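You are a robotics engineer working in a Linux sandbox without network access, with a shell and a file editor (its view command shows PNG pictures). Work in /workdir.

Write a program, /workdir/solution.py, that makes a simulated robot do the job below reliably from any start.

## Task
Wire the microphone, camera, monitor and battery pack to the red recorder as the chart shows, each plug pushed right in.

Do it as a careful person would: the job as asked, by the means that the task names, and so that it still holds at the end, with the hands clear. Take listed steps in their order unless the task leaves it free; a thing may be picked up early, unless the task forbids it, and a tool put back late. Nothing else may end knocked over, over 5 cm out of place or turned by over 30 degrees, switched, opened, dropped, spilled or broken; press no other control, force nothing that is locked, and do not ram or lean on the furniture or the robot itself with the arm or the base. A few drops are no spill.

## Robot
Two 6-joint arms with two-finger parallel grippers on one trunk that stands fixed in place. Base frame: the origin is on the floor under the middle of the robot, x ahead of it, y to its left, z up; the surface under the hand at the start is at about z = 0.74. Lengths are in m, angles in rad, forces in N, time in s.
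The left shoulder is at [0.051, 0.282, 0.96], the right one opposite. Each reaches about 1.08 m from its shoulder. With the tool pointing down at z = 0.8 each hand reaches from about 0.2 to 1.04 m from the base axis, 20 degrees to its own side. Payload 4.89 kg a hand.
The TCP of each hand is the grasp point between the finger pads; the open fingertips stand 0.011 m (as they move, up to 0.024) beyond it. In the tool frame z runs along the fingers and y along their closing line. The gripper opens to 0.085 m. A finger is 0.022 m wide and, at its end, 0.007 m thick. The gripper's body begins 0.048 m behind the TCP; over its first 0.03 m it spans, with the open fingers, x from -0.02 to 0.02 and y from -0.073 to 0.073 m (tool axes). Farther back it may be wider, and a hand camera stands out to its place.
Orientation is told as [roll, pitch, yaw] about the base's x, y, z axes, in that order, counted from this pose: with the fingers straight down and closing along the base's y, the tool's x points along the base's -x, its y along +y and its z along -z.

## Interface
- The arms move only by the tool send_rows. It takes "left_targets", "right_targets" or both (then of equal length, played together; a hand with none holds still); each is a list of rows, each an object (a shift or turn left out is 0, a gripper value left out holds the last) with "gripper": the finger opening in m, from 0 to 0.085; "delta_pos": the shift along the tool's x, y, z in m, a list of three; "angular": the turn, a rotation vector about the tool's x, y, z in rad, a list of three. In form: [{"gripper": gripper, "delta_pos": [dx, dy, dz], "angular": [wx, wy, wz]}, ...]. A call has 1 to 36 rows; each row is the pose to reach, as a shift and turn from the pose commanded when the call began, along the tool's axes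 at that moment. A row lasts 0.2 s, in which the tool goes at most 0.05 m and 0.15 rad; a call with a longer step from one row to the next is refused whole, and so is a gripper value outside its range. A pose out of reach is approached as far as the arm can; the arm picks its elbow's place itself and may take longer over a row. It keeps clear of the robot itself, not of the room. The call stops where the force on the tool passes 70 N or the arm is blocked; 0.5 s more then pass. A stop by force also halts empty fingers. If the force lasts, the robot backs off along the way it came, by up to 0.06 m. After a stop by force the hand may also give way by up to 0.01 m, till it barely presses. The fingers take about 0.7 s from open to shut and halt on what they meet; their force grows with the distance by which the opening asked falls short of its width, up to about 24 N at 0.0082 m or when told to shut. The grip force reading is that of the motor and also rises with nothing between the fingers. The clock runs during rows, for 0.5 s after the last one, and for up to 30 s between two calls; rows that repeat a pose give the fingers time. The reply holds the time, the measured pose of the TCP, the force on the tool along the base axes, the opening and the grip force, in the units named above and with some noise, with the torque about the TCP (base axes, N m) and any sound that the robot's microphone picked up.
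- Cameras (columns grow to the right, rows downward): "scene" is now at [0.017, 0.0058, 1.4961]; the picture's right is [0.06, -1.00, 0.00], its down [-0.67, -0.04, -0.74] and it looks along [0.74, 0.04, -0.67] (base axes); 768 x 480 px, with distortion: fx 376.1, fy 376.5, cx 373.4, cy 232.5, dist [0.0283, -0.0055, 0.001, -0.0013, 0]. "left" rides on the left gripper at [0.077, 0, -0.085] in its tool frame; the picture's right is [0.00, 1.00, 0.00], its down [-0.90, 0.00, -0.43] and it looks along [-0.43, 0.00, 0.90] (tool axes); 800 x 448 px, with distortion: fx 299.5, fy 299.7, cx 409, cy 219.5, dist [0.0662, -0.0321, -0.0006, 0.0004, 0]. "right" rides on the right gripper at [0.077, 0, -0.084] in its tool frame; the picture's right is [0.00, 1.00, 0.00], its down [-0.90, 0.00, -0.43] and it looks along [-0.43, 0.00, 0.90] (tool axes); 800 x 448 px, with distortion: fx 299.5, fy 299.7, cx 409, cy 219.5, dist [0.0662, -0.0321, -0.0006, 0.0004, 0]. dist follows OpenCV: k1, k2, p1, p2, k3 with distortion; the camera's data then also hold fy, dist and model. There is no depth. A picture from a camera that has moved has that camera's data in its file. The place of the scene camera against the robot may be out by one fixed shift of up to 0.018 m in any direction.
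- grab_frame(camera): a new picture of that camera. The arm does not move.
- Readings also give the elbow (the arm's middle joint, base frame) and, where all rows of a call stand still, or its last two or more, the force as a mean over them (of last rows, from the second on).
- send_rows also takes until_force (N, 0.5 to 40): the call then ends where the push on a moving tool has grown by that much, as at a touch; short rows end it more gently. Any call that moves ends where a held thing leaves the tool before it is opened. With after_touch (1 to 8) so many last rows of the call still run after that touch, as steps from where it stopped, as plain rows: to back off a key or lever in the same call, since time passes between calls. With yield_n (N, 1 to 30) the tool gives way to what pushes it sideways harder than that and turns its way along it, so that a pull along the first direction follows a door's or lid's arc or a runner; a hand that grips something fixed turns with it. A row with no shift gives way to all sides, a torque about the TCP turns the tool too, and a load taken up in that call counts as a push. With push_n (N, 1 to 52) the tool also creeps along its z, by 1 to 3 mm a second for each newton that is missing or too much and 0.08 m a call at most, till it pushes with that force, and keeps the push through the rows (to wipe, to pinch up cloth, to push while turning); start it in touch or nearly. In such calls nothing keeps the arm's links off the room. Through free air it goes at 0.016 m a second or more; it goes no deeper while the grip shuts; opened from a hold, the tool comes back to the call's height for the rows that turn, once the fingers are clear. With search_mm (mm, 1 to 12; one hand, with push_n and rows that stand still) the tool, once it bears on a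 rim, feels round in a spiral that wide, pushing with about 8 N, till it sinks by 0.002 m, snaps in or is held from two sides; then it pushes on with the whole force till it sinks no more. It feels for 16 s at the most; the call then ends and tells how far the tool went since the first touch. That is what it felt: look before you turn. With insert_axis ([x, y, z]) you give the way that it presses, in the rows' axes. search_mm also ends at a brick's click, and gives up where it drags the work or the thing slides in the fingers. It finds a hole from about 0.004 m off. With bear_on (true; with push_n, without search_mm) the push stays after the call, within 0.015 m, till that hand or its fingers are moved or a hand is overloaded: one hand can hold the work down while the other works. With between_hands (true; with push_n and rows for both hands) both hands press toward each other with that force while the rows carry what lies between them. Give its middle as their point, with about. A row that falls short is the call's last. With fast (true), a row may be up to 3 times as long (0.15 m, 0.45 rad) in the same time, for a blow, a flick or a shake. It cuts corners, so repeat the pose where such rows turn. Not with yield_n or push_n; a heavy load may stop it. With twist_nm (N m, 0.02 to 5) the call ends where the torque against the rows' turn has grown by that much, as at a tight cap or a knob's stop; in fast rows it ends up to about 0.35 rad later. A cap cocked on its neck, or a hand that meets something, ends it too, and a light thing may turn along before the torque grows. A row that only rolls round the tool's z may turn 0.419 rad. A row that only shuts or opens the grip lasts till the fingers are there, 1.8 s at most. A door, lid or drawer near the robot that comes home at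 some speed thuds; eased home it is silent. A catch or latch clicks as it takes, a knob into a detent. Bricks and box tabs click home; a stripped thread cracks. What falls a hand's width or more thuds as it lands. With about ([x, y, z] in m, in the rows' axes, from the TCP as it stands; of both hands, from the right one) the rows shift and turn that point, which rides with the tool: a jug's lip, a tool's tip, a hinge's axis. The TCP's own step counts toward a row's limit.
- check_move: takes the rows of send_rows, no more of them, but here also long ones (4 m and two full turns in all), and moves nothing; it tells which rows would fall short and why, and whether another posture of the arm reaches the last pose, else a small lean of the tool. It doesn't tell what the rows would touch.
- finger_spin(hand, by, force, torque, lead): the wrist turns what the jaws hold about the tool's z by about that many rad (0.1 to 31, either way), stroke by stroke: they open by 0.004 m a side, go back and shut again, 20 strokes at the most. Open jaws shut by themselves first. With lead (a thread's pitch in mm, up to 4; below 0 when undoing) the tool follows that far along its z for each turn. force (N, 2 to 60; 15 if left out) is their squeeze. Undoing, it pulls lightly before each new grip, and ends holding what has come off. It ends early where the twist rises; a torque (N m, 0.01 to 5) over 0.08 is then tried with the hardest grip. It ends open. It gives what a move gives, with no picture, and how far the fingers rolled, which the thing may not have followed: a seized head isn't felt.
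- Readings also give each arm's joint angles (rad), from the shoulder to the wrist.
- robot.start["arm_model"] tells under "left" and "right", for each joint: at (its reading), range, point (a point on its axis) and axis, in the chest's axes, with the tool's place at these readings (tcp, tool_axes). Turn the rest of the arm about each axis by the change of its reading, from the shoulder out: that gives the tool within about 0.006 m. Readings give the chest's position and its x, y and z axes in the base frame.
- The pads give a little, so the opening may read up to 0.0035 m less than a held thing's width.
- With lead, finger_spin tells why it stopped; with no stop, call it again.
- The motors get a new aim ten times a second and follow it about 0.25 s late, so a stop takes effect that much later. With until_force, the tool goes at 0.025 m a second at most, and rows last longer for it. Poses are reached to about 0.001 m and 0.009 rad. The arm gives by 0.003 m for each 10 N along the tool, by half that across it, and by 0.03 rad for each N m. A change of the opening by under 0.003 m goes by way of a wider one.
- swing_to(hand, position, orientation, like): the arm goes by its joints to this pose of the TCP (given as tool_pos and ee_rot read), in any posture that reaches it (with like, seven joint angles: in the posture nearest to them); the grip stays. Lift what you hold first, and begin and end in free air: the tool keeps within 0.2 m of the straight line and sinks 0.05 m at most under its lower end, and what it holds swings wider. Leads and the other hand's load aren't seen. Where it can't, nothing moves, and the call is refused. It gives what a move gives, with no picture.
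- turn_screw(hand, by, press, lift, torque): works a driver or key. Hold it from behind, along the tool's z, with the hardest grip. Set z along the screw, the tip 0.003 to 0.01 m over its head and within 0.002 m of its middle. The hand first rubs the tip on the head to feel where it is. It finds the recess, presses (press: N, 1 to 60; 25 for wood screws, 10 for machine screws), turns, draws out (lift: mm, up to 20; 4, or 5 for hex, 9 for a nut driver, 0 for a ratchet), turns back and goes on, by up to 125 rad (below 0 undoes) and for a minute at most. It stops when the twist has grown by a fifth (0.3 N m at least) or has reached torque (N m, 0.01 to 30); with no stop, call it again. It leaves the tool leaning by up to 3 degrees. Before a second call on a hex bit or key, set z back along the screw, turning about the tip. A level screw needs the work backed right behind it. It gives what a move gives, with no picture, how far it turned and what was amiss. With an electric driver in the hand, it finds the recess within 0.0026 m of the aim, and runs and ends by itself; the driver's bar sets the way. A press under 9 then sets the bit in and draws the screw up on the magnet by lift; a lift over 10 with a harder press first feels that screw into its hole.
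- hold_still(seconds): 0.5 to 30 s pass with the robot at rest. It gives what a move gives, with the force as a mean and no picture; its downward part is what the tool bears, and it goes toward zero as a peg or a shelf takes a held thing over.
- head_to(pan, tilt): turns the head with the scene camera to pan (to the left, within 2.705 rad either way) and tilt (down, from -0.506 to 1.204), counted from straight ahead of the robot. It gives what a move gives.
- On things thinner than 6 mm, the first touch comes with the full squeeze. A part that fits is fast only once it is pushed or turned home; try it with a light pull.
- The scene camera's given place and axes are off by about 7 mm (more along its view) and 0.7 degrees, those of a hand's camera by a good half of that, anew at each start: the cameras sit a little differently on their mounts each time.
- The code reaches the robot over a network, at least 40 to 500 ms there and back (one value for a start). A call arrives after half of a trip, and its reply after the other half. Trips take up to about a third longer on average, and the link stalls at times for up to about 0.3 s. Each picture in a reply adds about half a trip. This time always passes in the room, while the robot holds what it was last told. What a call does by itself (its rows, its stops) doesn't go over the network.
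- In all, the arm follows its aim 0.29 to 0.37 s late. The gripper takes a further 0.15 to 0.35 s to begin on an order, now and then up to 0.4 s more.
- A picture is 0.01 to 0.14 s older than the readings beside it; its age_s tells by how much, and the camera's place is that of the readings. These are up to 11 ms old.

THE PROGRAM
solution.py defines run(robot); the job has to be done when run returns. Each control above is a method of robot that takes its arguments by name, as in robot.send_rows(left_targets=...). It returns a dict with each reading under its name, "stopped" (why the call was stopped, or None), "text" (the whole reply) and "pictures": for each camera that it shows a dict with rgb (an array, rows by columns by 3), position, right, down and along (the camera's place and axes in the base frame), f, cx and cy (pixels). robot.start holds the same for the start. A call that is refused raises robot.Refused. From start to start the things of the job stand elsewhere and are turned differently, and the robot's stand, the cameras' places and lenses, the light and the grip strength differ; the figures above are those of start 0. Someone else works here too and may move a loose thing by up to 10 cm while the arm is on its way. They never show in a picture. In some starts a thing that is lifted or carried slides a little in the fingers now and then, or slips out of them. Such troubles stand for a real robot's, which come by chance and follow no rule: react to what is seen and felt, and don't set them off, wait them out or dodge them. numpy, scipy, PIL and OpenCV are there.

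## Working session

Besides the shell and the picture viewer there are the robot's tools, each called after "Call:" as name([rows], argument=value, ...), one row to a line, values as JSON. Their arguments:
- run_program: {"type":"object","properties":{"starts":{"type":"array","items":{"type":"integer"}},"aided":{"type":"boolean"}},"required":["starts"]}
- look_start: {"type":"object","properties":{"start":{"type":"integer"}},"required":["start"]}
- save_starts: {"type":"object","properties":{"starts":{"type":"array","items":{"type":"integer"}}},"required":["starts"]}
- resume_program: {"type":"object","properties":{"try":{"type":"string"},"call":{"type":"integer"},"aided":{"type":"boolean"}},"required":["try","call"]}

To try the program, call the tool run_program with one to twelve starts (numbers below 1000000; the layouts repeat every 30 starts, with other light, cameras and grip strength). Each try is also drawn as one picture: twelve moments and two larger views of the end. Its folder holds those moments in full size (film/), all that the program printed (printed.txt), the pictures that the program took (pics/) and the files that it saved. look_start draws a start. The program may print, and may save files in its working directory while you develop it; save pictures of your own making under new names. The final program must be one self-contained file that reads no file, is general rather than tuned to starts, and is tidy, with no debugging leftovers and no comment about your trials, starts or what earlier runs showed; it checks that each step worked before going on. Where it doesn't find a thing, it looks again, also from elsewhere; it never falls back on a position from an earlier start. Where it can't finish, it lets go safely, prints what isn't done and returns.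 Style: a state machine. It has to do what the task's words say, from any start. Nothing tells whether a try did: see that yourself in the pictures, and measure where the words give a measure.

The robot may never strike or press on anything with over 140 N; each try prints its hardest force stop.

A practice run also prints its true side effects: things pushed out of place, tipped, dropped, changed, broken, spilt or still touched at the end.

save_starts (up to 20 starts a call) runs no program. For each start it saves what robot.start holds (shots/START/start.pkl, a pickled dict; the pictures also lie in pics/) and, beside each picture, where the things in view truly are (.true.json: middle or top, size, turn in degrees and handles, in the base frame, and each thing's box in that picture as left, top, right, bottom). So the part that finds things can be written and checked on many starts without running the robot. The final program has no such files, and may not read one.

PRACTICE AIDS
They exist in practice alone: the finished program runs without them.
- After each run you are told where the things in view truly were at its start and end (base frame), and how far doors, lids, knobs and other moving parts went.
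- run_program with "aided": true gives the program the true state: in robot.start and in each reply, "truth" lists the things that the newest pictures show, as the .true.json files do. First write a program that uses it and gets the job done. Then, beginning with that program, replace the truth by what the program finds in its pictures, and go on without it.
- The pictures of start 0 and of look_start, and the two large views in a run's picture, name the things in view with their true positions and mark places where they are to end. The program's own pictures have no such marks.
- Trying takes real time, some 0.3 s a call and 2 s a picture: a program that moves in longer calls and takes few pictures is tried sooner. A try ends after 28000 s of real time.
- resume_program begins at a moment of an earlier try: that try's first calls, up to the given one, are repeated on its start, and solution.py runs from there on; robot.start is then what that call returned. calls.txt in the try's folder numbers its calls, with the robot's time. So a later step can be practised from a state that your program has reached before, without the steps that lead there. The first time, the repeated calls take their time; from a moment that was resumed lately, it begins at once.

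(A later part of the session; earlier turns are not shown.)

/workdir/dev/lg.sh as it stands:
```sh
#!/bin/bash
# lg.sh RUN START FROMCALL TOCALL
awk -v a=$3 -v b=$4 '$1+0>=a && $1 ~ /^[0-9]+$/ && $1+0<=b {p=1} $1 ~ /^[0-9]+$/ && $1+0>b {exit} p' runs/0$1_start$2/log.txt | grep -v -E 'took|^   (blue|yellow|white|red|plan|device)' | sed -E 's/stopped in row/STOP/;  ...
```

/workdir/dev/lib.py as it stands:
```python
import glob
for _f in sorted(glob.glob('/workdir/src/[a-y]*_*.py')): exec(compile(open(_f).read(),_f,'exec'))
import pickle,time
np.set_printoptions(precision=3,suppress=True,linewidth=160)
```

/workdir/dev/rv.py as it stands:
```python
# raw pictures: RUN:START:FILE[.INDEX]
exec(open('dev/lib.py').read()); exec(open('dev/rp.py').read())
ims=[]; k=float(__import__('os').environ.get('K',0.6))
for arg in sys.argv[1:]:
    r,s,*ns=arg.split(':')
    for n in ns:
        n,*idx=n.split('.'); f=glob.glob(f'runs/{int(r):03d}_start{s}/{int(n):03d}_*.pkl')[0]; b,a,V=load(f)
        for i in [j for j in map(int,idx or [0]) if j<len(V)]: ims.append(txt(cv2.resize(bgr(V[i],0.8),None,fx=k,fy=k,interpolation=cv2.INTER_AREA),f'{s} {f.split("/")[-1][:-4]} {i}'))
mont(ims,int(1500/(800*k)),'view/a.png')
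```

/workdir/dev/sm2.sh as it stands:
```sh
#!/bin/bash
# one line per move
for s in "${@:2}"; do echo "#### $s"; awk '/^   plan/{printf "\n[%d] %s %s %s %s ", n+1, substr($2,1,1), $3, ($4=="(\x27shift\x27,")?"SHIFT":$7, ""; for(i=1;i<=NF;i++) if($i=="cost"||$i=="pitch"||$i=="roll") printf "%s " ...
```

Call:
run_program(starts=[242,246,248,251,254,257,259,261,263,264,266,269])

```text
start 242: the program ran to its end; ended at 1126 s after 403 calls; force stops 0; side effects: none; picture: runs/035_start242/film.png
truly, at the start (base frame, m): red lead middle [0.969, -0.114, 0.745]; red plug middle [0.942, 0.143, 0.746], turned -1.0 degrees; red plug middle [0.993, -0.373, 0.746], turned 5.0 degrees; blue lead middle [0.814, -0.131, 0.743]; blue plug middle [0.817, 0.092, 0.746], turned -1.0 degrees; blue plug middle [0.81, -0.353, 0.746], turned -1.0 degrees; white lead middle [0.855, -0.105, 0.743]; white plug middle [0.855, 0.123, 0.746], turned 0.0 degrees; white plug middle [0.855, -0.333, 0.746], turned 0.0 degrees; yellow lead middle [0.887, -0.13, 0.743]; yellow plug middle [0.889, 0.128, 0.746], turned 0.0 degrees; yellow plug middle [0.887, -0.387, 0.746], turned 0.0 degrees; battery pack middle [0.727, -0.373, 0.771], turned -85.0 degrees; camera middle [0.706, 0.127, 0.781], turned -115.0 degrees; thumb nut middle [0.715, 0.38, 0.753], turned -90.0 degrees; monitor middle [0.895, -0.514, 0.795], turned -117.0 degrees
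truly, at the end (base frame, m): red lead middle [0.764, 0.104, 0.866]; red plug middle [0.824, 0.262, 0.781], turned -115.0 degrees; red plug middle [0.703, -0.058, 0.799], turned 66.0 degrees; blue lead middle [0.69, -0.022, 0.908]; blue plug middle [0.709, 0.11, 0.836], turned 155.0 degrees; blue plug middle [0.706, -0.104, 0.802], turned 3.0 degrees; white lead middle [0.767, -0.251, 0.854]; white plug middle [0.708, -0.15, 0.802], turned 80.0 degrees; white plug middle [0.701, -0.375, 0.817], turned -41.0 degrees; yellow lead middle [0.832, -0.349, 0.832]; yellow plug middle [0.712, -0.196, 0.802], turned 4.0 degrees; yellow plug middle [0.863, -0.497, 0.784], turned 153.0 degrees; battery pack middle [0.727, -0.373, 0.771], turned -85.0 degrees; thumb nut middle [0.715, 0.38, 0.753], turned -90.0 degrees; thumb nut middle [0.715, 0.44, 0.753], turned -90.0 degrees; white spacer middle [0.78, 0.38, 0.757], turned -90.0 degrees
[16] take: the fingers met something on their way to the plug
All four leads are wired.
plugged 8 setbacks 3 calls 403 [] real 2180s cpu 103s

start 246: the program ran to its end; ended at 1608 s after 598 calls; force stops 0; side effects: none; picture: runs/035_start246/film.png
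truly, at the start (base frame, m): red lead middle [0.951, -0.103, 0.746]; red plug middle [0.943, 0.155, 0.747], turned 7.0 degrees; red plug middle [0.955, -0.362, 0.746], turned 1.0 degrees; blue lead middle [0.734, -0.105, 0.743]; blue plug middle [0.782, 0.113, 0.746], turned -12.0 degrees; blue plug middle [0.687, -0.322, 0.746], turned -12.0 degrees; white lead middle [0.852, -0.075, 0.743]; white plug middle [0.843, 0.153, 0.746], turned 2.0 degrees; white plug middle [0.86, -0.302, 0.746], turned 2.0 degrees; yellow lead middle [0.89, -0.115, 0.743]; yellow plug middle [0.89, 0.142, 0.746], turned 0.0 degrees; yellow plug middle [0.89, -0.372, 0.746], turned 0.0 degrees; camera middle [0.671, 0.191, 0.781], turned -101.0 degrees; battery pack middle [0.715, -0.424, 0.771], turned -84.0 degrees; recorder middle [0.698, -0.117, 0.768], turned -88.0 degrees; microphone middle [0.829, 0.244, 0.82], turned -92.0 degrees
truly, at the end (base frame, m): red lead middle [0.744, 0.106, 0.834]; red plug middle [0.793, 0.245, 0.781], turned 176.0 degrees; red plug middle [0.65, -0.034, 0.8], turned -89.0 degrees; blue lead middle [0.606, 0.057, 0.833]; blue plug middle [0.677, 0.176, 0.836], turned -10.0 degrees; blue plug middle [0.639, -0.079, 0.802], turned -12.0 degrees; white lead middle [0.704, -0.267, 0.853]; white plug middle [0.628, -0.123, 0.801], turned 75.0 degrees; white plug middle [0.689, -0.427, 0.817], turned -84.0 degrees; yellow lead middle [0.757, -0.31, 0.832]; yellow plug middle [0.618, -0.168, 0.802], turned 165.0 degrees; yellow plug middle [0.83, -0.494, 0.784], turned -179.0 degrees; battery pack middle [0.715, -0.424, 0.771], turned -84.0 degrees; thumb nut middle [0.715, 0.38, 0.753], turned -90.0 degrees; thumb nut middle [0.715, 0.44, 0.753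], turned -90.0 degrees; camera middle [0.671, 0.191, 0.781], turned -101.0 degrees
[6] lead_round: the red lead is stuck fast
[45] insert: the yellow plug in recorder SCREEN did not go in
All four leads are wired.
plugged 8 setbacks 6 calls 598 [] real 3126s cpu 151s

start 248: the program ran to its end; ended at 888 s after 350 calls; force stops 0; side effects: none; picture: runs/035_start248/film.png
truly, at the start (base frame, m): red lead middle [0.981, -0.112, 0.743]; red plug middle [1.004, 0.147, 0.746], turned -5.0 degrees; red plug middle [0.957, -0.371, 0.746], turned -5.0 degrees; blue lead middle [0.876, -0.173, 0.743]; blue plug middle [0.922, 0.044, 0.746], turned -9.0 degrees; blue plug middle [0.825, -0.39, 0.747], turned -13.0 degrees; white lead middle [0.929, -0.106, 0.743]; white plug middle [0.939, 0.121, 0.746], turned 1.0 degrees; white plug middle [0.917, -0.333, 0.746], turned -3.0 degrees; yellow lead middle [0.979, 0.049, 0.744]; yellow plug middle [0.976, 0.307, 0.746], turned 0.0 degrees; yellow plug middle [0.993, -0.207, 0.747], turned 8.0 degrees; camera middle [0.768, 0.13, 0.781], turned -85.0 degrees; microphone middle [0.844, 0.27, 0.82], turned -107.0 degrees; thumb nut middle [0.815, 0.43, 0.753], turned -90.0 degrees; thumb nut middle [0.815, 0.49, 0.753], turned -90.0 degrees
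truly, at the end (base frame, m): red lead middle [0.825, 0.106, 0.88]; red plug middle [0.81, 0.281, 0.781], turned -49.0 degrees; red plug middle [0.758, -0.037, 0.8], turned -92.0 degrees; blue lead middle [0.817, -0.028, 0.874]; blue plug middle [0.779, 0.116, 0.836], turned -175.0 degrees; blue plug middle [0.77, -0.082, 0.802], turned -164.0 degrees; white lead middle [0.829, -0.175, 0.866]; white plug middle [0.781, -0.126, 0.801], turned 90.0 degrees; white plug middle [0.749, -0.272, 0.817], turned -27.0 degrees; yellow lead middle [0.782, -0.349, 0.816]; yellow plug middle [0.793, -0.171, 0.802], turned 14.0 degrees; yellow plug middle [0.804, -0.513, 0.784], turned 171.0 degrees; battery pack middle [0.775, -0.27, 0.771], turned -86.0 degrees; thumb nut middle [0.815, 0.43, 0.753], turned -90.0 degrees; microphone middle [0.844, 0.27, 0.82], turned -107.0 degrees; thumb nut middle [0.815, 0.49, 0.753], turned -90.0 degrees
All four leads are wired.
plugged 8 setbacks 1 calls 350 [] real 1879s cpu 95s

start 251: the program ran to its end; ended at 1707 s after 738 calls; force stops 1, the hardest at 70 N; side effects: none; picture: runs/035_start251/film.png
truly, at the start (base frame, m): red lead middle [1.068, -0.08, 0.745]; red plug middle [1.052, 0.18, 0.746], turned 5.0 degrees; red plug middle [1.085, -0.339, 0.746], turned 4.0 degrees; blue lead middle [0.906, -0.026, 0.743]; blue plug middle [0.918, 0.196, 0.746], turned -3.0 degrees; blue plug middle [0.894, -0.248, 0.746], turned -3.0 degrees; white lead middle [0.949, -0.028, 0.743]; white plug middle [0.952, 0.2, 0.746], turned -1.0 degrees; white plug middle [0.945, -0.255, 0.746], turned -1.0 degrees; yellow lead middle [0.99, -0.067, 0.743]; yellow plug middle [0.992, 0.191, 0.746], turned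 0.0 degrees; yellow plug middle [0.989, -0.324, 0.746], turned 0.0 degrees; battery pack middle [0.794, -0.275, 0.771], turned -117.0 degrees; camera middle [0.785, 0.139, 0.781], turned -72.0 degrees; thumb nut middle [0.815, 0.43, 0.753], turned -90.0 degrees; microphone middle [0.91, 0.3, 0.82], turned -92.0 degrees
truly, at the end (base frame, m): red lead middle [0.838, 0.11, 0.84]; red plug middle [0.873, 0.301, 0.781], turned 12.0 degrees; red plug middle [0.813, -0.017, 0.799], turned 66.0 degrees; blue lead middle [0.735, 0.034, 0.824]; blue plug middle [0.796, 0.128, 0.837], turned 17.0 degrees; blue plug middle [0.805, -0.062, 0.802], turned -7.0 degrees; white lead middle [0.847, -0.163, 0.857]; white plug middle [0.799, -0.108, 0.802], turned 82.0 degrees; white plug middle [0.771, -0.264, 0.818], turned -12.0 degrees; yellow lead middle [0.898, -0.296, 0.808]; yellow plug middle [0.793, -0.154, 0.802], turned -7.0 degrees; yellow plug middle [0.907, -0.432, 0.784], turned -178.0 degrees; battery pack middle [0.794, -0.275, 0.771], turned -117.0 degrees; thumb nut middle [0.815, 0.43, 0.753], turned -90.0 degrees; thumb nut middle [0.815, 0.49, 0.753], turned -90.0 degrees; camera middle [0.785, 0.139, 0.781], turned -72.0 degrees
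[4] lead_round: the red plug is not in the fingers
[8] take_caught: the red plug is not in the fingers
[14] draw_out: the red plug is not in the fingers
[19] draw_out: the red plug is not in the fingers
[74] let_go: a move was stopped: stopped in row 2 (right hand): the force on the tool changed by as much as was asked; the commanded pose now lies on the row's line, as far along as the tool got
All four leads are wired.
plugged 8 setbacks 10 calls 738 [] real 3231s cpu 212s

start 254: the program ran to its end; ended at 1375 s after 585 calls; force stops 1, the hardest at 70 N; side effects: none; picture: runs/035_start254/film.png
truly, at the start (base frame, m): red lead middle [0.943, -0.115, 0.744]; red plug middle [0.934, 0.144, 0.746], turned 2.0 degrees; red plug middle [0.954, -0.374, 0.749], turned 0.0 degrees; blue lead middle [0.82, -0.125, 0.743]; blue plug middle [0.82, 0.097, 0.746], turned 0.0 degrees; blue plug middle [0.82, -0.347, 0.746], turned 0.0 degrees; white lead middle [0.855, -0.105, 0.743]; white plug middle [0.855, 0.123, 0.746], turned 0.0 degrees; white plug middle [0.855, -0.333, 0.746], turned 0.0 degrees; yellow lead middle [0.89, -0.098, 0.743]; yellow plug middle [0.891, 0.16, 0.746], turned 0.0 degrees; yellow plug middle [0.889, -0.355, 0.746], turned 0.0 degrees; camera middle [0.715, 0.155, 0.781], turned -126.0 degrees; battery pack middle [0.692, -0.329, 0.771], turned -88.0 degrees; thumb nut middle [0.715, 0.38, 0.753], turned -90.0 degrees; white spacer middle [0.78, 0.38, 0.757], turned -90.0 degrees
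truly, at the end (base frame, m): red lead middle [0.763, 0.096, 0.86]; red plug middle [0.857, 0.264, 0.781], turned -56.0 degrees; red plug middle [0.7, -0.045, 0.8], turned 109.0 degrees; blue lead middle [0.758, 0.005, 0.806]; blue plug middle [0.715, 0.138, 0.836], turned -35.0 degrees; white lead middle [0.75, -0.241, 0.839]; white plug middle [0.701, -0.137, 0.801], turned 15.0 degrees; white plug middle [0.664, -0.33, 0.818], turned -40.0 degrees; yellow lead middle [0.82, -0.341, 0.824]; yellow plug middle [0.701, -0.183, 0.802], turned 1.0 degrees; yellow plug middle [0.845, -0.503, 0.784], turned 173.0 degrees; battery pack middle [0.69, -0.327, 0.771], turned -85.0 degrees; recorder middle [0.728, -0.114, 0.767], turned -89.0 degrees; camera middle [0.715, 0.155, 0.781], turned -126.0 degrees; monitor middle [0.881, -0.508, 0.795], turned -97.0 degrees; microphone middle [0.893, 0.267, 0.82], turned -85.0 degrees
[3] take_caught: the fingers hold more than the red plug
[50] take: the blue plug is not in the fingers
[53] choose: no loose plug is seen within reach
[56] choose: no loose plug is seen within reach
[59] choose: no loose plug is seen within reach
[62] choose: no loose plug is seen within reach
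[65] choose: no loose plug is seen within reach
[68] choose: no loose plug is seen within reach
[71] choose: no loose plug is seen within reach
[74] choose: no loose plug is seen within reach
[77] choose: no loose plug is seen within reach
[80] choose: no loose plug is seen within reach
[83] choose: no loose plug is seen within reach
Not done: blue plug in recorder CAMERA
plugged 7 setbacks 15 calls 585 [] real 3106s cpu 292s

start 257: the program ran to its end; ended at 1548 s after 561 calls; force stops 0; side effects: none; picture: runs/035_start257/film.png
truly, at the start (base frame, m): red lead middle [1.017, -0.058, 0.746]; red plug middle [1.012, 0.203, 0.746], turned 1.0 degrees; red plug middle [1.02, -0.319, 0.746], turned 1.0 degrees; blue lead middle [0.87, -0.075, 0.743]; blue plug middle [0.87, 0.147, 0.746], turned 0.0 degrees; blue plug middle [0.87, -0.297, 0.746], turned 0.0 degrees; white lead middle [0.905, -0.055, 0.743]; white plug middle [0.905, 0.173, 0.746], turned 0.0 degrees; white plug middle [0.905, -0.283, 0.746], turned 0.0 degrees; yellow lead middle [0.94, -0.065, 0.743]; yellow plug middle [0.94, 0.192, 0.746], turned 0.0 degrees; yellow plug middle [0.94, -0.322, 0.746], turned 0.0 degrees; battery pack middle [0.727, -0.31, 0.771], turned -114.0 degrees; camera middle [0.768, 0.24, 0.781], turned -100.0 degrees; thumb nut middle [0.765, 0.43, 0.753], turned -90.0 degrees; recorder middle [0.772, -0.056, 0.767], turned -85.0 degrees
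truly, at the end (base frame, m): red lead middle [0.871, 0.126, 0.833]; red plug middle [0.899, 0.291, 0.782], turned 6.0 degrees; red plug middle [0.738, 0.011, 0.799], turned -97.0 degrees; blue lead middle [0.806, 0.087, 0.876]; blue plug middle [0.776, 0.225, 0.836], turned -9.0 degrees; blue plug middle [0.742, -0.035, 0.802], turned 4.0 degrees; white lead middle [0.789, -0.186, 0.857]; white plug middle [0.746, -0.081, 0.801], turned 80.0 degrees; white plug middle [0.704, -0.3, 0.817], turned -37.0 degrees; yellow lead middle [0.854, -0.284, 0.834]; yellow plug middle [0.749, -0.127, 0.802], turned 6.0 degrees; yellow plug middle [0.878, -0.446, 0.784], turned -165.0 degrees; battery pack middle [0.727, -0.31, 0.771], turned -114.0 degrees; thumb nut middle [0.765, 0.43, 0.753], turned -90.0 degrees; camera middle [0.768, 0.24, 0.781], turned -100.0 degrees; thumb nut middle [0.765, 0.49, 0.753], turned -90.0 degrees
[5] draw_out: the red lead is stuck fast
[9] draw_out: the red plug is not in the fingers
[20] take: the fingers met something on their way to the plug
[61] let_go: a move was stopped: stopped in row 1 (left hand): the force on the tool changed by as much as was asked; the commanded pose now lies on the row's line, as far along as the tool got
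[62] recover: a move was stopped: stopped in row 2 (left hand): the force on the tool changed by as much as was asked; the commanded pose now lies on the row's line, as far along as the tool got
[63] recover: a move was stopped: stopped in row 2 (left hand): the force on the tool changed by as much as was asked; the commanded pose now lies on the row's line, as far along as the tool got
[64] recover: a move was stopped: stopped in row 2 (left hand): the force on the tool changed by as much as was asked; the commanded pose now lies on the row's line, as far along as the tool got
[65] recover: a move was stopped: stopped in row 4 (left hand): the force on the tool changed by as much as was asked; the commanded pose now lies on the row's line, as far along as the tool got
All four leads are wired.
plugged 8 setbacks 10 calls 561 ['thud'] real 3073s cpu 168s

start 259: the program ran to its end; ended at 1068 s after 418 calls; force stops 0; side effects: none; picture: runs/035_start259/film.png
truly, at the start (base frame, m): red lead middle [0.958, -0.067, 0.745]; red plug middle [0.966, 0.193, 0.746], turned -1.0 degrees; red plug middle [0.951, -0.326, 0.748], turned -4.0 degrees; blue lead middle [0.812, -0.066, 0.743]; blue plug middle [0.809, 0.157, 0.746], turned 1.0 degrees; blue plug middle [0.815, -0.288, 0.746], turned 1.0 degrees; white lead middle [0.857, -0.074, 0.743]; white plug middle [0.857, 0.154, 0.746], turned 0.0 degrees; white plug middle [0.856, -0.302, 0.746], turned 0.0 degrees; yellow lead middle [0.89, -0.065, 0.743]; yellow plug middle [0.89, 0.192, 0.746], turned 0.0 degrees; yellow plug middle [0.89, -0.322, 0.746], turned 0.0 degrees; camera middle [0.713, 0.182, 0.781], turned -77.0 degrees; battery pack middle [0.677, -0.272, 0.771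], turned -63.0 degrees; recorder middle [0.717, -0.078, 0.767], turned -104.0 degrees; monitor middle [0.841, -0.429, 0.795], turned -92.0 degrees
truly, at the end (base frame, m): red lead middle [0.761, 0.115, 0.82]; red plug middle [0.847, 0.311, 0.782], turned -103.0 degrees; red plug middle [0.706, -0.005, 0.799], turned -173.0 degrees; blue lead middle [0.737, 0.079, 0.863]; blue plug middle [0.725, 0.171, 0.837], turned 13.0 degrees; blue plug middle [0.696, -0.05, 0.802], turned -14.0 degrees; white lead middle [0.736, -0.182, 0.851]; white plug middle [0.684, -0.094, 0.801], turned 61.0 degrees; white plug middle [0.653, -0.285, 0.818], turned -33.0 degrees; yellow lead middle [0.789, -0.285, 0.828]; yellow plug middle [0.674, -0.139, 0.802], turned -13.0 degrees; yellow plug middle [0.805, -0.428, 0.784], turned 179.0 degrees; battery pack middle [0.677, -0.272, 0.771], turned -63.0 degrees; thumb nut middle [0.715, 0.43, 0.753], turned -90.0 degrees; thumb nut middle [0.715, 0.49, 0.753], turned -90.0 degrees; camera middle [0.713, 0.182, 0.781], turned -77.0 degrees
[48] aim: a move was refused: row 1 steps farther than a row can; nothing moved
All four leads are wired.
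plugged 8 setbacks 3 calls 418 [] real 2427s cpu 121s

start 261: the program ran to its end; ended at 1373 s after 480 calls; force stops 1, the hardest at 70 N; side effects: none; picture: runs/035_start261/film.png
truly, at the start (base frame, m): red lead middle [0.964, -0.017, 0.746]; red plug middle [0.954, 0.243, 0.746], turned 1.0 degrees; red plug middle [0.971, -0.277, 0.748], turned 1.0 degrees; blue lead middle [0.818, -0.008, 0.743]; blue plug middle [0.82, 0.215, 0.746], turned -1.0 degrees; blue plug middle [0.815, -0.23, 0.746], turned -1.0 degrees; white lead middle [0.855, -0.005, 0.743]; white plug middle [0.855, 0.223, 0.746], turned 0.0 degrees; white plug middle [0.855, -0.233, 0.746], turned 0.0 degrees; yellow lead middle [0.892, -0.022, 0.743]; yellow plug middle [0.893, 0.235, 0.746], turned 0.0 degrees; yellow plug middle [0.893, -0.28, 0.746], turned 0.0 degrees; camera middle [0.708, 0.187, 0.781], turned -54.0 degrees; battery pack middle [0.673, -0.25, 0.771], turned -78.0 degrees; recorder middle [0.716, -0.015, 0.767], turned -87.0 degrees; microphone middle [0.815, 0.351, 0.82], turned -115.0 degrees
truly, at the end (base frame, m): red lead middle [0.736, 0.166, 0.848]; red plug middle [0.77, 0.347, 0.782], turned 50.0 degrees; red plug middle [0.682, 0.053, 0.799], turned -87.0 degrees; blue lead middle [0.759, 0.085, 0.838]; blue plug middle [0.723, 0.181, 0.836], turned 36.0 degrees; blue plug middle [0.686, 0.006, 0.802], turned 3.0 degrees; white lead middle [0.733, -0.146, 0.85]; white plug middle [0.688, -0.039, 0.801], turned 78.0 degrees; white plug middle [0.647, -0.255, 0.817], turned -48.0 degrees; yellow lead middle [0.815, -0.238, 0.826]; yellow plug middle [0.692, -0.085, 0.802], turned 4.0 degrees; yellow plug middle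 [0.845, -0.389, 0.784], turned 160.0 degrees; battery pack middle [0.673, -0.25, 0.771], turned -78.0 degrees; thumb nut middle [0.715, 0.48, 0.753], turned -90.0 degrees; camera middle [0.708, 0.187, 0.781], turned -54.0 degrees; microphone middle [0.805, 0.341, 0.82], turned -99.0 degrees
[52] aim: the red plug is not in the fingers
[56] aim: a move was stopped: stopped in row 2 (left hand): the held thing left the tool; the commanded pose is now the measured one
All four leads are wired.
plugged 8 setbacks 5 calls 480 [] real 2703s cpu 128s

start 263: the program ran to its end; ended at 1586 s after 614 calls; force stops 0; side effects: none; picture: runs/035_start263/film.png
truly, at the start (base frame, m): red lead middle [0.991, -0.054, 0.744]; red plug middle [1.003, 0.204, 0.747], turned -2.0 degrees; red plug middle [0.982, -0.312, 0.749], turned 1.0 degrees; blue lead middle [0.836, -0.068, 0.743]; blue plug middle [0.843, 0.154, 0.746], turned -2.0 degrees; blue plug middle [0.828, -0.291, 0.746], turned -2.0 degrees; white lead middle [0.896, -0.053, 0.743]; white plug middle [0.906, 0.174, 0.746], turned -3.0 degrees; white plug middle [0.885, -0.281, 0.746], turned -3.0 degrees; yellow lead middle [0.94, -0.065, 0.743]; yellow plug middle [0.94, 0.192, 0.746], turned 0.0 degrees; yellow plug middle [0.94, -0.322, 0.746], turned 0.0 degrees; camera middle [0.719, 0.249, 0.781], turned -95.0 degrees; battery pack middle [0.727, -0.312, 0.771], turned -118.0 degrees; microphone middle [0.864, 0.313, 0.82], turned -64.0 degrees; thumb nut middle [0.765, 0.43, 0.753], turned -90.0 degrees
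truly, at the end (base frame, m): red lead middle [0.761, 0.13, 0.834]; red plug middle [0.831, 0.297, 0.782], turned 21.0 degrees; red plug middle [0.697, -0.003, 0.799], turned 9.0 degrees; blue lead middle [0.729, 0.096, 0.825]; blue plug middle [0.728, 0.234, 0.836], turned -4.0 degrees; blue plug middle [0.703, -0.049, 0.803], turned 9.0 degrees; white lead middle [0.772, -0.188, 0.848]; white plug middle [0.711, -0.094, 0.802], turned 84.0 degrees; white plug middle [0.704, -0.3, 0.817], turned -57.0 degrees; yellow lead middle [0.836, -0.298, 0.828]; yellow plug middle [0.719, -0.139, 0.802], turned 9.0 degrees; yellow plug middle [0.866, -0.456, 0.784], turned 176.0 degrees; battery pack middle [0.727, -0.312, 0.771], turned -118.0 degrees; camera middle [0.719, 0.249, 0.781], turned -95.0 degrees; thumb nut middle [0.765, 0.43, 0.753], turned -90.0 degrees; thumb nut middle [0.765, 0.49, 0.753], turned -90.0 degrees
[13] aim: a move was stopped: stopped in row 4 (right hand): the force on the tool changed by as much as was asked; the commanded pose now lies on the row's line, as far along as the tool got
[17] aim: a move was stopped: stopped in row 5 (right hand): the force on the tool changed by as much as was asked; the commanded pose now lies on the row's line, as far along as the tool got
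[42] insert: the yellow plug in recorder SCREEN did not go in
All four leads are wired.
plugged 8 setbacks 9 calls 614 [] real 3012s cpu 166s

start 264: the program ran to its end; ended at 1657 s after 660 calls; force stops 1, the hardest at 70 N; side effects: none; picture: runs/035_start264/film.png
truly, at the start (base frame, m): red lead middle [1.003, -0.102, 0.745]; red plug middle [1.02, 0.158, 0.746], turned -7.0 degrees; red plug middle [0.989, -0.36, 0.746], turned 4.0 degrees; blue lead middle [0.856, -0.076, 0.743]; blue plug middle [0.863, 0.146, 0.746], turned -2.0 degrees; blue plug middle [0.849, -0.298, 0.746], turned -2.0 degrees; white lead middle [0.905, -0.105, 0.743]; white plug middle [0.905, 0.123, 0.746], turned 0.0 degrees; white plug middle [0.905, -0.333, 0.746], turned 0.0 degrees; yellow lead middle [0.94, -0.115, 0.743]; yellow plug middle [0.94, 0.142, 0.746], turned 0.0 degrees; yellow plug middle [0.94, -0.372, 0.746], turned 0.0 degrees; battery pack middle [0.776, -0.427, 0.771], turned -98.0 degrees; recorder middle [0.775, -0.115, 0.767], turned -90.0 degrees; camera middle [0.75, 0.182, 0.781], turned -65.0 degrees; monitor middle [0.917, -0.514, 0.795], turned -105.0 degrees
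truly, at the end (base frame, m): red lead middle [1.006, -0.105, 0.745]; red plug middle [0.976, 0.094, 0.777], turned 74.0 degrees; red plug middle [0.975, -0.353, 0.746], turned -3.0 degrees; blue lead middle [0.836, -0.036, 0.787]; blue plug middle [0.86, 0.126, 0.746], turned 0.0 degrees; blue plug middle [0.747, -0.092, 0.802], turned 0.0 degrees; white lead middle [0.819, -0.293, 0.797]; white plug middle [0.87, -0.094, 0.746], turned -16.0 degrees; white plug middle [0.75, -0.424, 0.817], turned -68.0 degrees; yellow lead middle [0.937, -0.115, 0.743]; yellow plug middle [0.917, 0.141, 0.746], turned 9.0 degrees; yellow plug middle [0.94, -0.373, 0.746], turned 0.0 degrees; camera middle [0.75, 0.182, 0.781], turned -65.0 degrees; recorder middle [0.775, -0.115, 0.767], turned -90.0 degrees; battery pack middle [0.776, -0.427, 0.771], turned -98.0 degrees; thumb nut middle [0.765, 0.38, 0.753], turned -90.0 degrees
[4] draw_out: the red plug is not in the fingers
[7] take_caught: the red plug is not in the fingers
[11] take_caught: the red plug is not in the fingers
[15] take_caught: the red plug is not in the fingers
[19] take_caught: the red plug is not in the fingers
[23] take_caught: the red plug is not in the fingers
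[27] take_caught: the red plug is not in the fingers
[31] take_caught: the red plug is not in the fingers
[40] take: the blue plug is not in the fingers
[44] take: the blue plug is not in the fingers
[48] take: the blue plug is not in the fingers
[52] take: the blue plug is not in the fingers
[56] take: the blue plug is not in the fingers
[60] take: the blue plug is not in the fingers
[64] take: the blue plug is not in the fingers
[68] take: the blue plug is not in the fingers
[81] take: the blue plug is not in the fingers
[85] take: the blue plug is not in the fingers
[89] take: the blue plug is not in the fingers
TIME CAP
plugged 2 setbacks 20 calls 660 [] real 3615s cpu 259s

start 266: the program ran to its end; ended at 1434 s after 568 calls; force stops 0; side effects: none; picture: runs/035_start266/film.png
truly, at the start (base frame, m): red lead middle [1.05, -0.01, 0.744]; red plug middle [1.05, 0.25, 0.747], turned 0.0 degrees; red plug middle [1.059, -0.269, 0.747], turned 11.0 degrees; blue lead middle [0.892, -0.12, 0.743]; blue plug middle [0.912, 0.101, 0.749], turned -8.0 degrees; blue plug middle [0.884, -0.343, 0.746], turned -2.0 degrees; white lead middle [0.881, -0.02, 0.743]; white plug middle [0.909, 0.206, 0.746], turned -8.0 degrees; white plug middle [0.852, -0.246, 0.746], turned -7.0 degrees; yellow lead middle [0.99, -0.015, 0.743]; yellow plug middle [0.99, 0.242, 0.746], turned 0.0 degrees; yellow plug middle [0.99, -0.272, 0.746], turned 0.0 degrees; camera middle [0.798, 0.191, 0.781], turned -58.0 degrees; battery pack middle [0.773, -0.212, 0.771], turned -92.0 degrees; microphone middle [0.896, 0.353, 0.82], turned -98.0 degrees; thumb nut middle [0.815, 0.48, 0.753], turned -90.0 degrees
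truly, at the end (base frame, m): red lead middle [0.817, 0.202, 0.837]; red plug middle [0.864, 0.35, 0.781], turned 172.0 degrees; red plug middle [0.763, 0.047, 0.799], turned 5.0 degrees; blue lead middle [0.841, 0.079, 0.888]; blue plug middle [0.814, 0.186, 0.836], turned 33.0 degrees; blue plug middle [0.767, 0.001, 0.802], turned 6.0 degrees; white lead middle [0.83, -0.133, 0.87]; white plug middle [0.772, -0.045, 0.801], turned -10.0 degrees; white plug middle [0.747, -0.211, 0.817], turned -16.0 degrees; yellow lead middle [0.898, -0.238, 0.85]; yellow plug middle [0.777, -0.09, 0.802], turned 7.0 degrees; yellow plug middle [0.946, -0.395, 0.784], turned -168.0 degrees; battery pack middle [0.773, -0.212, 0.771], turned -92.0 degrees; camera middle [0.798, 0.191, 0.781], turned -58.0 degrees; thumb nut middle [0.815, 0.48, 0.753], turned -90.0 degrees; thumb nut middle [0.815, 0.54, 0.753], turned -90.0 degrees
[4] lead_round: the red plug is not where it was seen
[13] lay_down: a move was stopped: stopped in row 7 (left hand): the force on the tool changed by as much as was asked; the commanded pose now lies on the row's line, as far along as the tool got
[63] take: the fingers met something on their way to the plug
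[67] take: the fingers met something on their way to the plug
[71] take: the fingers met something on their way to the plug
All four leads are wired.
plugged 8 setbacks 9 calls 568 [] real 2770s cpu 166s

start 269: the program ran to its end; ended at 992 s after 365 calls; force stops 0; side effects: none; picture: runs/035_start269/film.png
truly, at the start (base frame, m): red lead middle [0.954, -0.083, 0.744]; red plug middle [0.916, 0.174, 0.746], turned 8.0 degrees; red plug middle [0.992, -0.339, 0.746], turned 9.0 degrees; blue lead middle [0.748, 0.045, 0.743]; blue plug middle [0.762, 0.267, 0.746], turned -4.0 degrees; blue plug middle [0.733, -0.177, 0.747], turned -4.0 degrees; white lead middle [0.846, -0.024, 0.743]; white plug middle [0.847, 0.204, 0.746], turned 0.0 degrees; white plug middle [0.845, -0.251, 0.746], turned 0.0 degrees; yellow lead middle [0.89, -0.015, 0.743]; yellow plug middle [0.89, 0.242, 0.746], turned 0.0 degrees; yellow plug middle [0.89, -0.272, 0.746], turned 0.0 degrees; battery pack middle [0.731, -0.27, 0.771], turned -93.0 degrees; camera middle [0.671, 0.236, 0.781], turned -85.0 degrees; recorder middle [0.722, -0.007, 0.768], turned -77.0 degrees; monitor middle [0.864, -0.382, 0.795], turned -93.0 degrees
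truly, at the end (base frame, m): red lead middle [0.753, 0.188, 0.839]; red plug middle [0.797, 0.382, 0.781], turned 172.0 degrees; red plug middle [0.653, 0.063, 0.799], turned -93.0 degrees; blue lead middle [0.726, 0.126, 0.873]; blue plug middle [0.682, 0.224, 0.836], turned 5.0 degrees; blue plug middle [0.652, 0.017, 0.802], turned -3.0 degrees; white lead middle [0.718, -0.144, 0.811]; white plug middle [0.649, -0.029, 0.801], turned 72.0 degrees; white plug middle [0.705, -0.269, 0.817], turned -48.0 degrees; yellow lead middle [0.752, -0.221, 0.81]; yellow plug middle [0.647, -0.075, 0.802], turned 179.0 degrees; yellow plug middle [0.829, -0.378, 0.784], turned 177.0 degrees; camera middle [0.671, 0.236, 0.781], turned -85.0 degrees; battery pack middle [0.731, -0.27, 0.771], turned -93.0 degrees; thumb nut middle [0.715, 0.48, 0.753], turned -90.0 degrees; thumb nut middle [0.715, 0.54, 0.753], turned -90.0 degrees
All four leads are wired.
plugged 8 setbacks 1 calls 365 [] real 2087s cpu 112s
```

```bash
cd /workdir; dev/sm2.sh 35 254 264 | cut -c1-130; python3 dev/pg.py 35 264 251 257 246 | grep -vE "take |take_c|recover|let_go|insert" | cut -c1-300; grep -n "70 N\|passed\|blocked" runs/035_start{251,254,261,264}/log.txt | cut -c1-200
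```

```text
#### 254
!the fingers hold more than the red plug 
[3] r red SHIFT 1.1/3.0 90 0 
[7] r red SHIFT 3.0/8.4 90 0 draw_out 
[10] l blue camera 3.0/12.5 45 0 (116) snap 
[15] r yellow recorder 2.2/41.6 45 0 (145) snap 
[20] r white SHIFT 9.0/43.9 83 0 PINCH (176) 
[24] r white battery 1.4/24.6 45 -6 (204) snap 
[29] r yellow monitor 3.7/37.3 35 0 (234) snap 
[34] l red microphone 4.5/36.6 55 -6 (264) snap 
[39] r white recorder 3.7/56.9 45 6 (294) snap 
[44] l red recorder 3.5/57.2 45 6 (325) snap 
[49] r blue SHIFT 47.3/86.9 110 -30 (356) !the blue plug is not in the fingers !noplug 
#### 264

[3] l red SHIFT 9.5/13.0 80 -18 draw_out !the red plug is not in the fingers !the red plug is not in the fingers 
[7] l red SHIFT 10.8/16.0 130 18 !the red plug is not in the fingers 
[11] l red SHIFT 5.4/13.5 130 6 !the red plug is not in the fingers 
[15] l red SHIFT 15.1/26.4 130 24 !the red plug is not in the fingers 
[19] l red SHIFT 8.6/22.5 130 0 !the red plug is not in the fingers 
[23] l red SHIFT 5.5/25.7 130 6 !the red plug is not in the fingers 
[27] l red SHIFT 12.9/36.0 130 12 !the red plug is not in the fingers 
[31] l red SHIFT 6.5/31.7 130 6 
[34] r blue recorder 1.3/1.7 45 0 (291) snap 
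[39] l blue camera 1.5/2.1 45 0 (322) !the blue plug is not in the fingers 
[43] l blue camera 2.0/5.6 45 0 (347) !the blue plug is not in the fingers 
[47] l blue camera 2.5/9.5 55 0 (372) !the blue plug is not in the fingers 
[51] l blue camera 3.6/13.6 55 0 (397) !the blue plug is not in the fingers 
[55] l blue camera 5.5/19.7 65 0 (421) !the blue plug is not in the fingers 
[59] l blue SHIFT 3.5/18.4 80 0 (444) !the blue plug is not in the fingers 
[63] l blue camera 6.4/22.0 45 0 (467) !the blue plug is not in the fingers 
[67] l blue camera 4.6/23.6 55 0 (491) !the blue plug is not in the fingers 
[71] r white battery 0.7/24.5 45 0 (514) snap 
[76] r blue SHIFT 2.8/27.6 70 -6 (544) 
[80] l blue camera 1.9/24.7 55 -6 (579) !the blue plug is not in the fingers 
[84] l blue camera 4.2/30.3 65 0 (603) !the blue plug is not in the fingers 
[88] l blue camera 3.3/32.3 65 0 (637) !the blue plug is not in the fingers 
# 264 24
  S  red , chart ,   210. , 147. , 47. , 110.9 
  draw (248,8)3/9 (239,26)6/11 (239,27)2/6! w 000 the red plug is not in the fingers
  S  red , chart ,   210. , 147. , 47. , 110.9 
  S  red , chart ,   210. , 147. , 47. , 110.9 
  S  red , chart ,   210. , 147. , 47. , 110.9 
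  S  red , chart ,   210. , 147. , 47. , 110.9 
  S  red , chart ,   210. , 147. , 47. , 110.9 
  S  red , chart ,   210. , 147. , 47. , 110.9 
  S  red , chart ,   210. , 147. , 47. , 110.9 
  S  red , chart ,   210. , 147. , 47. , 110.9 
# 251 11
  S  red , chart ,   210. , 210. , 47.7, 47.2 
  lead (238,15)1/3 (237,30)2/3 (219,43)2/3 (211,46)6/3 (195,44)8/5 P12(188,44)12/9 P12(188,44)11/11 P15(180,45)13/11 P15(174,45)1/2! w 000 the red plug is not in the fingers
  S  red , chart ,   210. , 210. , 36.2, 42.9 
  S  red , chart ,   210. , 210. , 36.1, 41.9 
  lead (221,57)2/5 (201,65)2/6 (170,65)8/6 P12(157,65)6/8 P12(145,65)6/7 P12(131,67)7/8 (102,69)3/5 (74,73)5/6 (124,67)2/4 (161,63)1/3 (197,52)5/3 w 231 
  draw (235,41)3/2! (233,49)2/2! (229,56)2/2! (225,63)1/2! (219,65)2/1! P12(221,63)12/24 P15(219,63)16/27 P18(218,64)18/30 P22(209,65)18/29 P22(191,69)1/1! w 001 the red plug is not in the fingers
  S  red , chart ,   210. , 177.4, 26.9, 44.8 
  lead (159,48)1/3 (199,43)2/4 (165,46)1/3 (132,47)1/4 (102,53)1/5 (74,55)1/4 (121,55)1/4 (149,46)0/3 (180,36)2/3 (169,56)1/3 w 232 
  draw (237,19)2/4! (239,31)2/4! (238,35)2/4! (236,42)1/2! (231,45)3/2! P12(232,43)13/22 P15(230,43)17/24 P18(229,43)18/25 P22(227,43)22/27 P26(221,43)24/27 P26(213,42)24/24 P26(204,43)22/23 (201,42)1/1! w 000 the red plug is not in the fingers
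  S  red , chart ,   210. , 139.7, 27.8, 51.8 
  draw (231,37)5/9! (219,52)0/1! (176,68)1/1 (157,75)0/1 (139,83)1/1 (121,94)1/1 (110,104)0/1 (96,114)1/1 (86,124)1/1 (62,149)1/1 (48,169)1/0 (32,183)1/0! P12(11,226)1/0 (19,253)3/3 (28,279)9/8 P12(29,289)8/8 P12(29,298)8/8 P12(29,307)10/9 (33,334)1/2 (34,356)0/2 (35,383)1/1 (38,407)0/2 (39,433)1/1 
  S -
# 257 17
  S  red , chart ,   210. , 210. , 56.1, 42.2 
  lead (243,12)2/1 (239,30)1/1 (223,39)1/1 (210,42)2/1 (197,43)3/4! P12(184,42)5/5 P12(168,43)7/7 (125,43)2/2 (97,43)6/5 (68,43)5/4 (109,44)1/1 (142,42)1/0 (180,34)2/1 w 229 
  draw (236,-11)1/4! (237,-4)2/3! (237,2)2/2! (234,10)1/2! (232,16)2/3! P12(234,14)14/28 P15(232,15)17/31 P18(230,16)20/34 P22(228,17)22/40 P26(226,19)27/42 P26(226,19)26/43 w 133 the red lead is stuck fast
  S  red , chart ,   210. , 156.6, 23.7, 50.8 
  draw (239,25)2/4! (238,43)5/5! (227,56)4/5! (216,60)4/5! (183,52)2/1 (174,57)3/2! P12(165,61)8/12 P12(156,65)9/14 P12(148,68)9/14 (135,73)1/1! P12(115,87)5/7 (102,98)5/7 (88,110)5/7 (78,121)1/1! w 002 the red plug is not in the fingers
  S  red , chart ,   148.1, 168.8, 113.2, 41.1 
  draw (231,25)2/17 (219,29)1/17 (202,30)1/16 (185,27)5/18 (173,35)7/20 P12(160,43)4/18 P12(146,54)5/18 (127,72)5/17 (118,85)4/17 (109,97)4/17 (94,118)5/17 (75,141)5/17 (55,165)5/17 (47,190)4/17 (52,212)7/18 (50,236)8/17 P12(51,244)7/17 P12(52,253)7/17 P12(52,260)8/17 P12(54,267)5/17 (53,275)3/5! P1
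  S -
# 246 6
  S  blue , recorder , None , red , chart ,   210. , 210. , 49.8, 42.6 
  S  red , chart ,   210. , 210. , 49.8, 41.9 
  lead (246,4)1/1 (240,22)2/3 (228,34)2/2! (220,38)2/2! (214,39)3/2! P12(209,39)12/11 P12(208,39)14/12 P15(207,39)15/14 P18(205,39)17/18 P22(203,39)22/21 P26(201,39)26/25 P26(200,39)26/26 w 130 the red lead is stuck fast
  S  red , chart ,   210. , 210. , 53.4, 23. 
  lead (262,39)2/1 (254,58)3/1 (241,67)4/4 (232,67)3/4 (210,69)4/4 (196,68)6/6! P12(196,68)12/11 P15(166,68)2/2 (145,72)1/1 (117,70)1/1 (86,72)2/1 (127,72)1/1 (162,71)2/1 (197,60)1/1 w 226 
  draw (223,39)3/4 (210,51)4/6 (197,57)5/7 (184,51)4/8! P12(178,51)4/7 P12(160,52)4/5 (134,65)5/6 (118,76)5/7 (106,87)4/6 (95,99)6/8 (82,111)6/7 (64,136)6/7 (45,160)6/8 (23,182)1/1 (6,202)1/1 (10,226)1/0 (20,249)1/1 (19,274)1/0 (22,299)1/1 (22,327)1/0 (23,351)0/1 (22,379)1/1 (24,404)0/1 w 000 
  S -
runs/035_start251/log.txt:65:64 t117 r n14 push_=15 p[1006.5 -255.3  778.9] F[-0.6 -1.  -0.2] o2 T0.04 w0.0000  stopped in row 13 (right hand): the force on the tool passed its limit at 70 N (the read
runs/035_start254/log.txt:84:76 t138 r n2 until=7 p[ 898.2 -374.7  767. ] F[-0.8 -0.2 -0.4] o0 T0.05 w0.0126  stopped in row 1 (left hand): the force on the tool passed its limit at 70 N (the readings
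runs/035_start261/log.txt:535:422 t1190 l n1  p[867.6  67.8 773.4] F[1.1 0.  5.8] o1 T0.05 w0.0133  stopped in row 1 (left hand): the force on the tool passed its limit at 70 N (the readings are   
runs/035_start264/log.txt:48:43 t79 l n3 until=7 p[969.5 138.1 775.2] F[1.1 0.8 0.7] o6 T0.06 w0.0000  stopped in row 1 (left hand): the force on the tool passed its limit at 70 N (the readings are   
```

View /workdir/runs/035_start254/film.png

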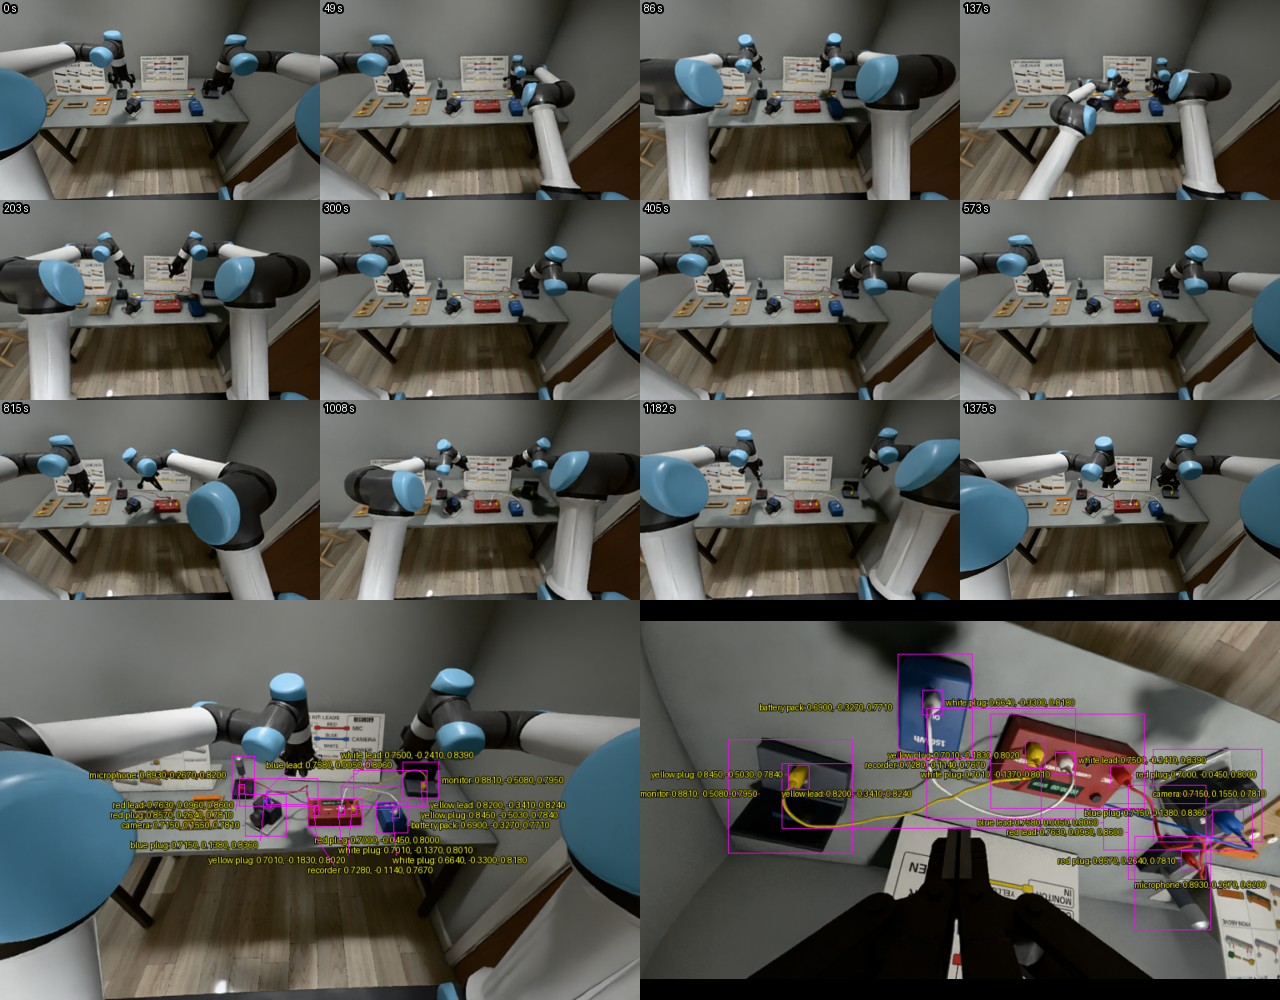

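```bash
cd /workdir; dev/lg.sh 35 264 38 52 | head -22; dev/lg.sh 35 264 323 338 | head -22; grep -E "^   blue" runs/035_start254/log.txt | head -12 | cut -c1-150; K=0.6 python3 dev/rv.py 35:264:5.0:7:39:41.0:40 35:254:9.1.3:14.0.1:50 && echo ok
```

```text
38 r n1 until=6 p[1000 -110 803] F[-0 0 0.] o1 T0.02 w000 
39 r n17 until=8 p[1011 -108 804] F[-0 1 2] o1 T0.07 w000 STOP 8: 
40 r n1 p[1011 -108 803] F[-7 -0 4] o1 T0.03 w000 
== draw_out (call 40)
 haul 8 [0.1, 0.1, 0.0, 0.0, 0.0, 0.0, 0.0, 0.0, 0.0, 0.0, 0.0, 0.0, 0.0, 0.0, 0.0, 0.1, 0.0, 0.1, 0.0, 0.0, 0
41 l n3 until=7 p[987 146 772] F[3. 1 0] o9 T0.11 w136 
42 l n4 until=7 p[970 138 774] F[4 0 -2] o11 T0.11 w132 
43 l n3 until=7 p[969 138 775] F[1 0 0] o6 T0.06 w000 STOP 1: the force on the tool passed its limit at 70 N (
TROUBLE the red plug is not in the fingers
== recover (call 43)
44 l n1 p[968 136 773] F[-0 0. 0.] o1 T0.02 w000 
45 r n2 p[997 -120. 828] F[-0 -0 -0] o0 T0.02 w000 
46 r n1 until=5 p[984 -130 852] F[-0 0 -1.] o0 T0.04 w000 
47 r n9 p[821 -321. 1012] F[-0 1 -0] o1 T0.02 w000 
48 l n2 p[959 132 801] F[-0 -0 0] o1 T0.04 w000 
49 l n1 until=5 p[949 128. 828] F[0 -0 -1.] o2 T0.04 w000 
50 l n13 p[821 117. 1010] F[0. -0 0] o1 T0.04 w000 
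== survey (call 50)
51 l n7 p[677 280 1019] F[0 0. -0] o1 T0.04 w000 
323 r n5 p[579 -362 1029] F[-0 0 0] o0 T0.04 w000 
324 l n10 p[776 98 1014.] F[-0 0 -0] o1 T0.03 w000 
325 l n8 until=3 p[851 103 791] F[-0 -0 0] o1 T0.03 w000 
326 l n1 p[851 103 791] F[0 -0 0.] o0 T0.03 w000 
328 l n2 p[857 114 779] F[0. -1 0.] o0 T0.00 w000 
329 l n2 p[855 113 778] F[1. 0 0] o0 T0.03 w000 
330 l n2 p[856. 114 779] F[0 0 -0] o0 T0.03 w000 
331 l n2 until=5 p[857 127 766] F[0 -0 0] o1 T0.06 w000 
332 l n1 p[857 127 766] F[0 -0 3] o1 T0.11 w000 
TROUBLE the blue plug is not in the fingers
== recover (call 332)
333 l n1 p[857 127 766] F[0 0 1] o1 T0.07 w000 
334 r n7 p[824 -321 1012] F[-0 0 0] o1 T0.03 w000 
335 l n2 p[854 107 786] F[-0 -0 0] o1 T0.04 w000 
336 l n1 until=5 p[853 99 794] F[0 -0 -0] o1 T0.04 w000 
337 l n18 until=4 p[831 139 986.] F[-0 -0 -0] o1 T0.02 w000 
338 l n4 p[825. 118. 1009] F[0 0 -0] o0 T0.04 w000 
== look (call 338)
   blue 2559 in 0 [([820.0, 96.0, 747.0], 2, 0, ''), ([820.0, -348.0, 746.0], 0, 0, '')]
   blue 2437 in 0 [([820.0, 97.0, 746.0], 0, 0, ''), ([820.0, -348.0, 747.0], 0, 0, '')]
   blue 2356 in 0 [([821.0, 97.0, 746.0], 0, 0, ''), ([820.0, -349.0, 746.0], 0, 0, '')]
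   blue 1408 in 1 [([803.0, -181.0, 749.0], 7, 2, '')]
   blue 1175 in 1 [([803.0, -181.0, 749.0], 7, 2, '')]
   blue 1283 in 1 [([803.0, -181.0, 749.0], 8, -1, '')]
   blue 1172 in 1 [([803.0, -181.0, 749.0], 6, 3, '')]
   blue 1252 in 1 [([803.0, -181.0, 748.0], 4, 2, '')]
   blue 1295 in 1 [([803.0, -181.0, 747.0], -1, 0, '')]
   blue 1294 in 1 [([803.0, -181.0, 748.0], 3, 3, '')]
   blue 1319 in 1 [([803.0, -181.0, 748.0], 5, -2, '')]
   blue 1886 in 1 [([795.0, -181.0, 749.0], 9, 0, '')]
ok
```

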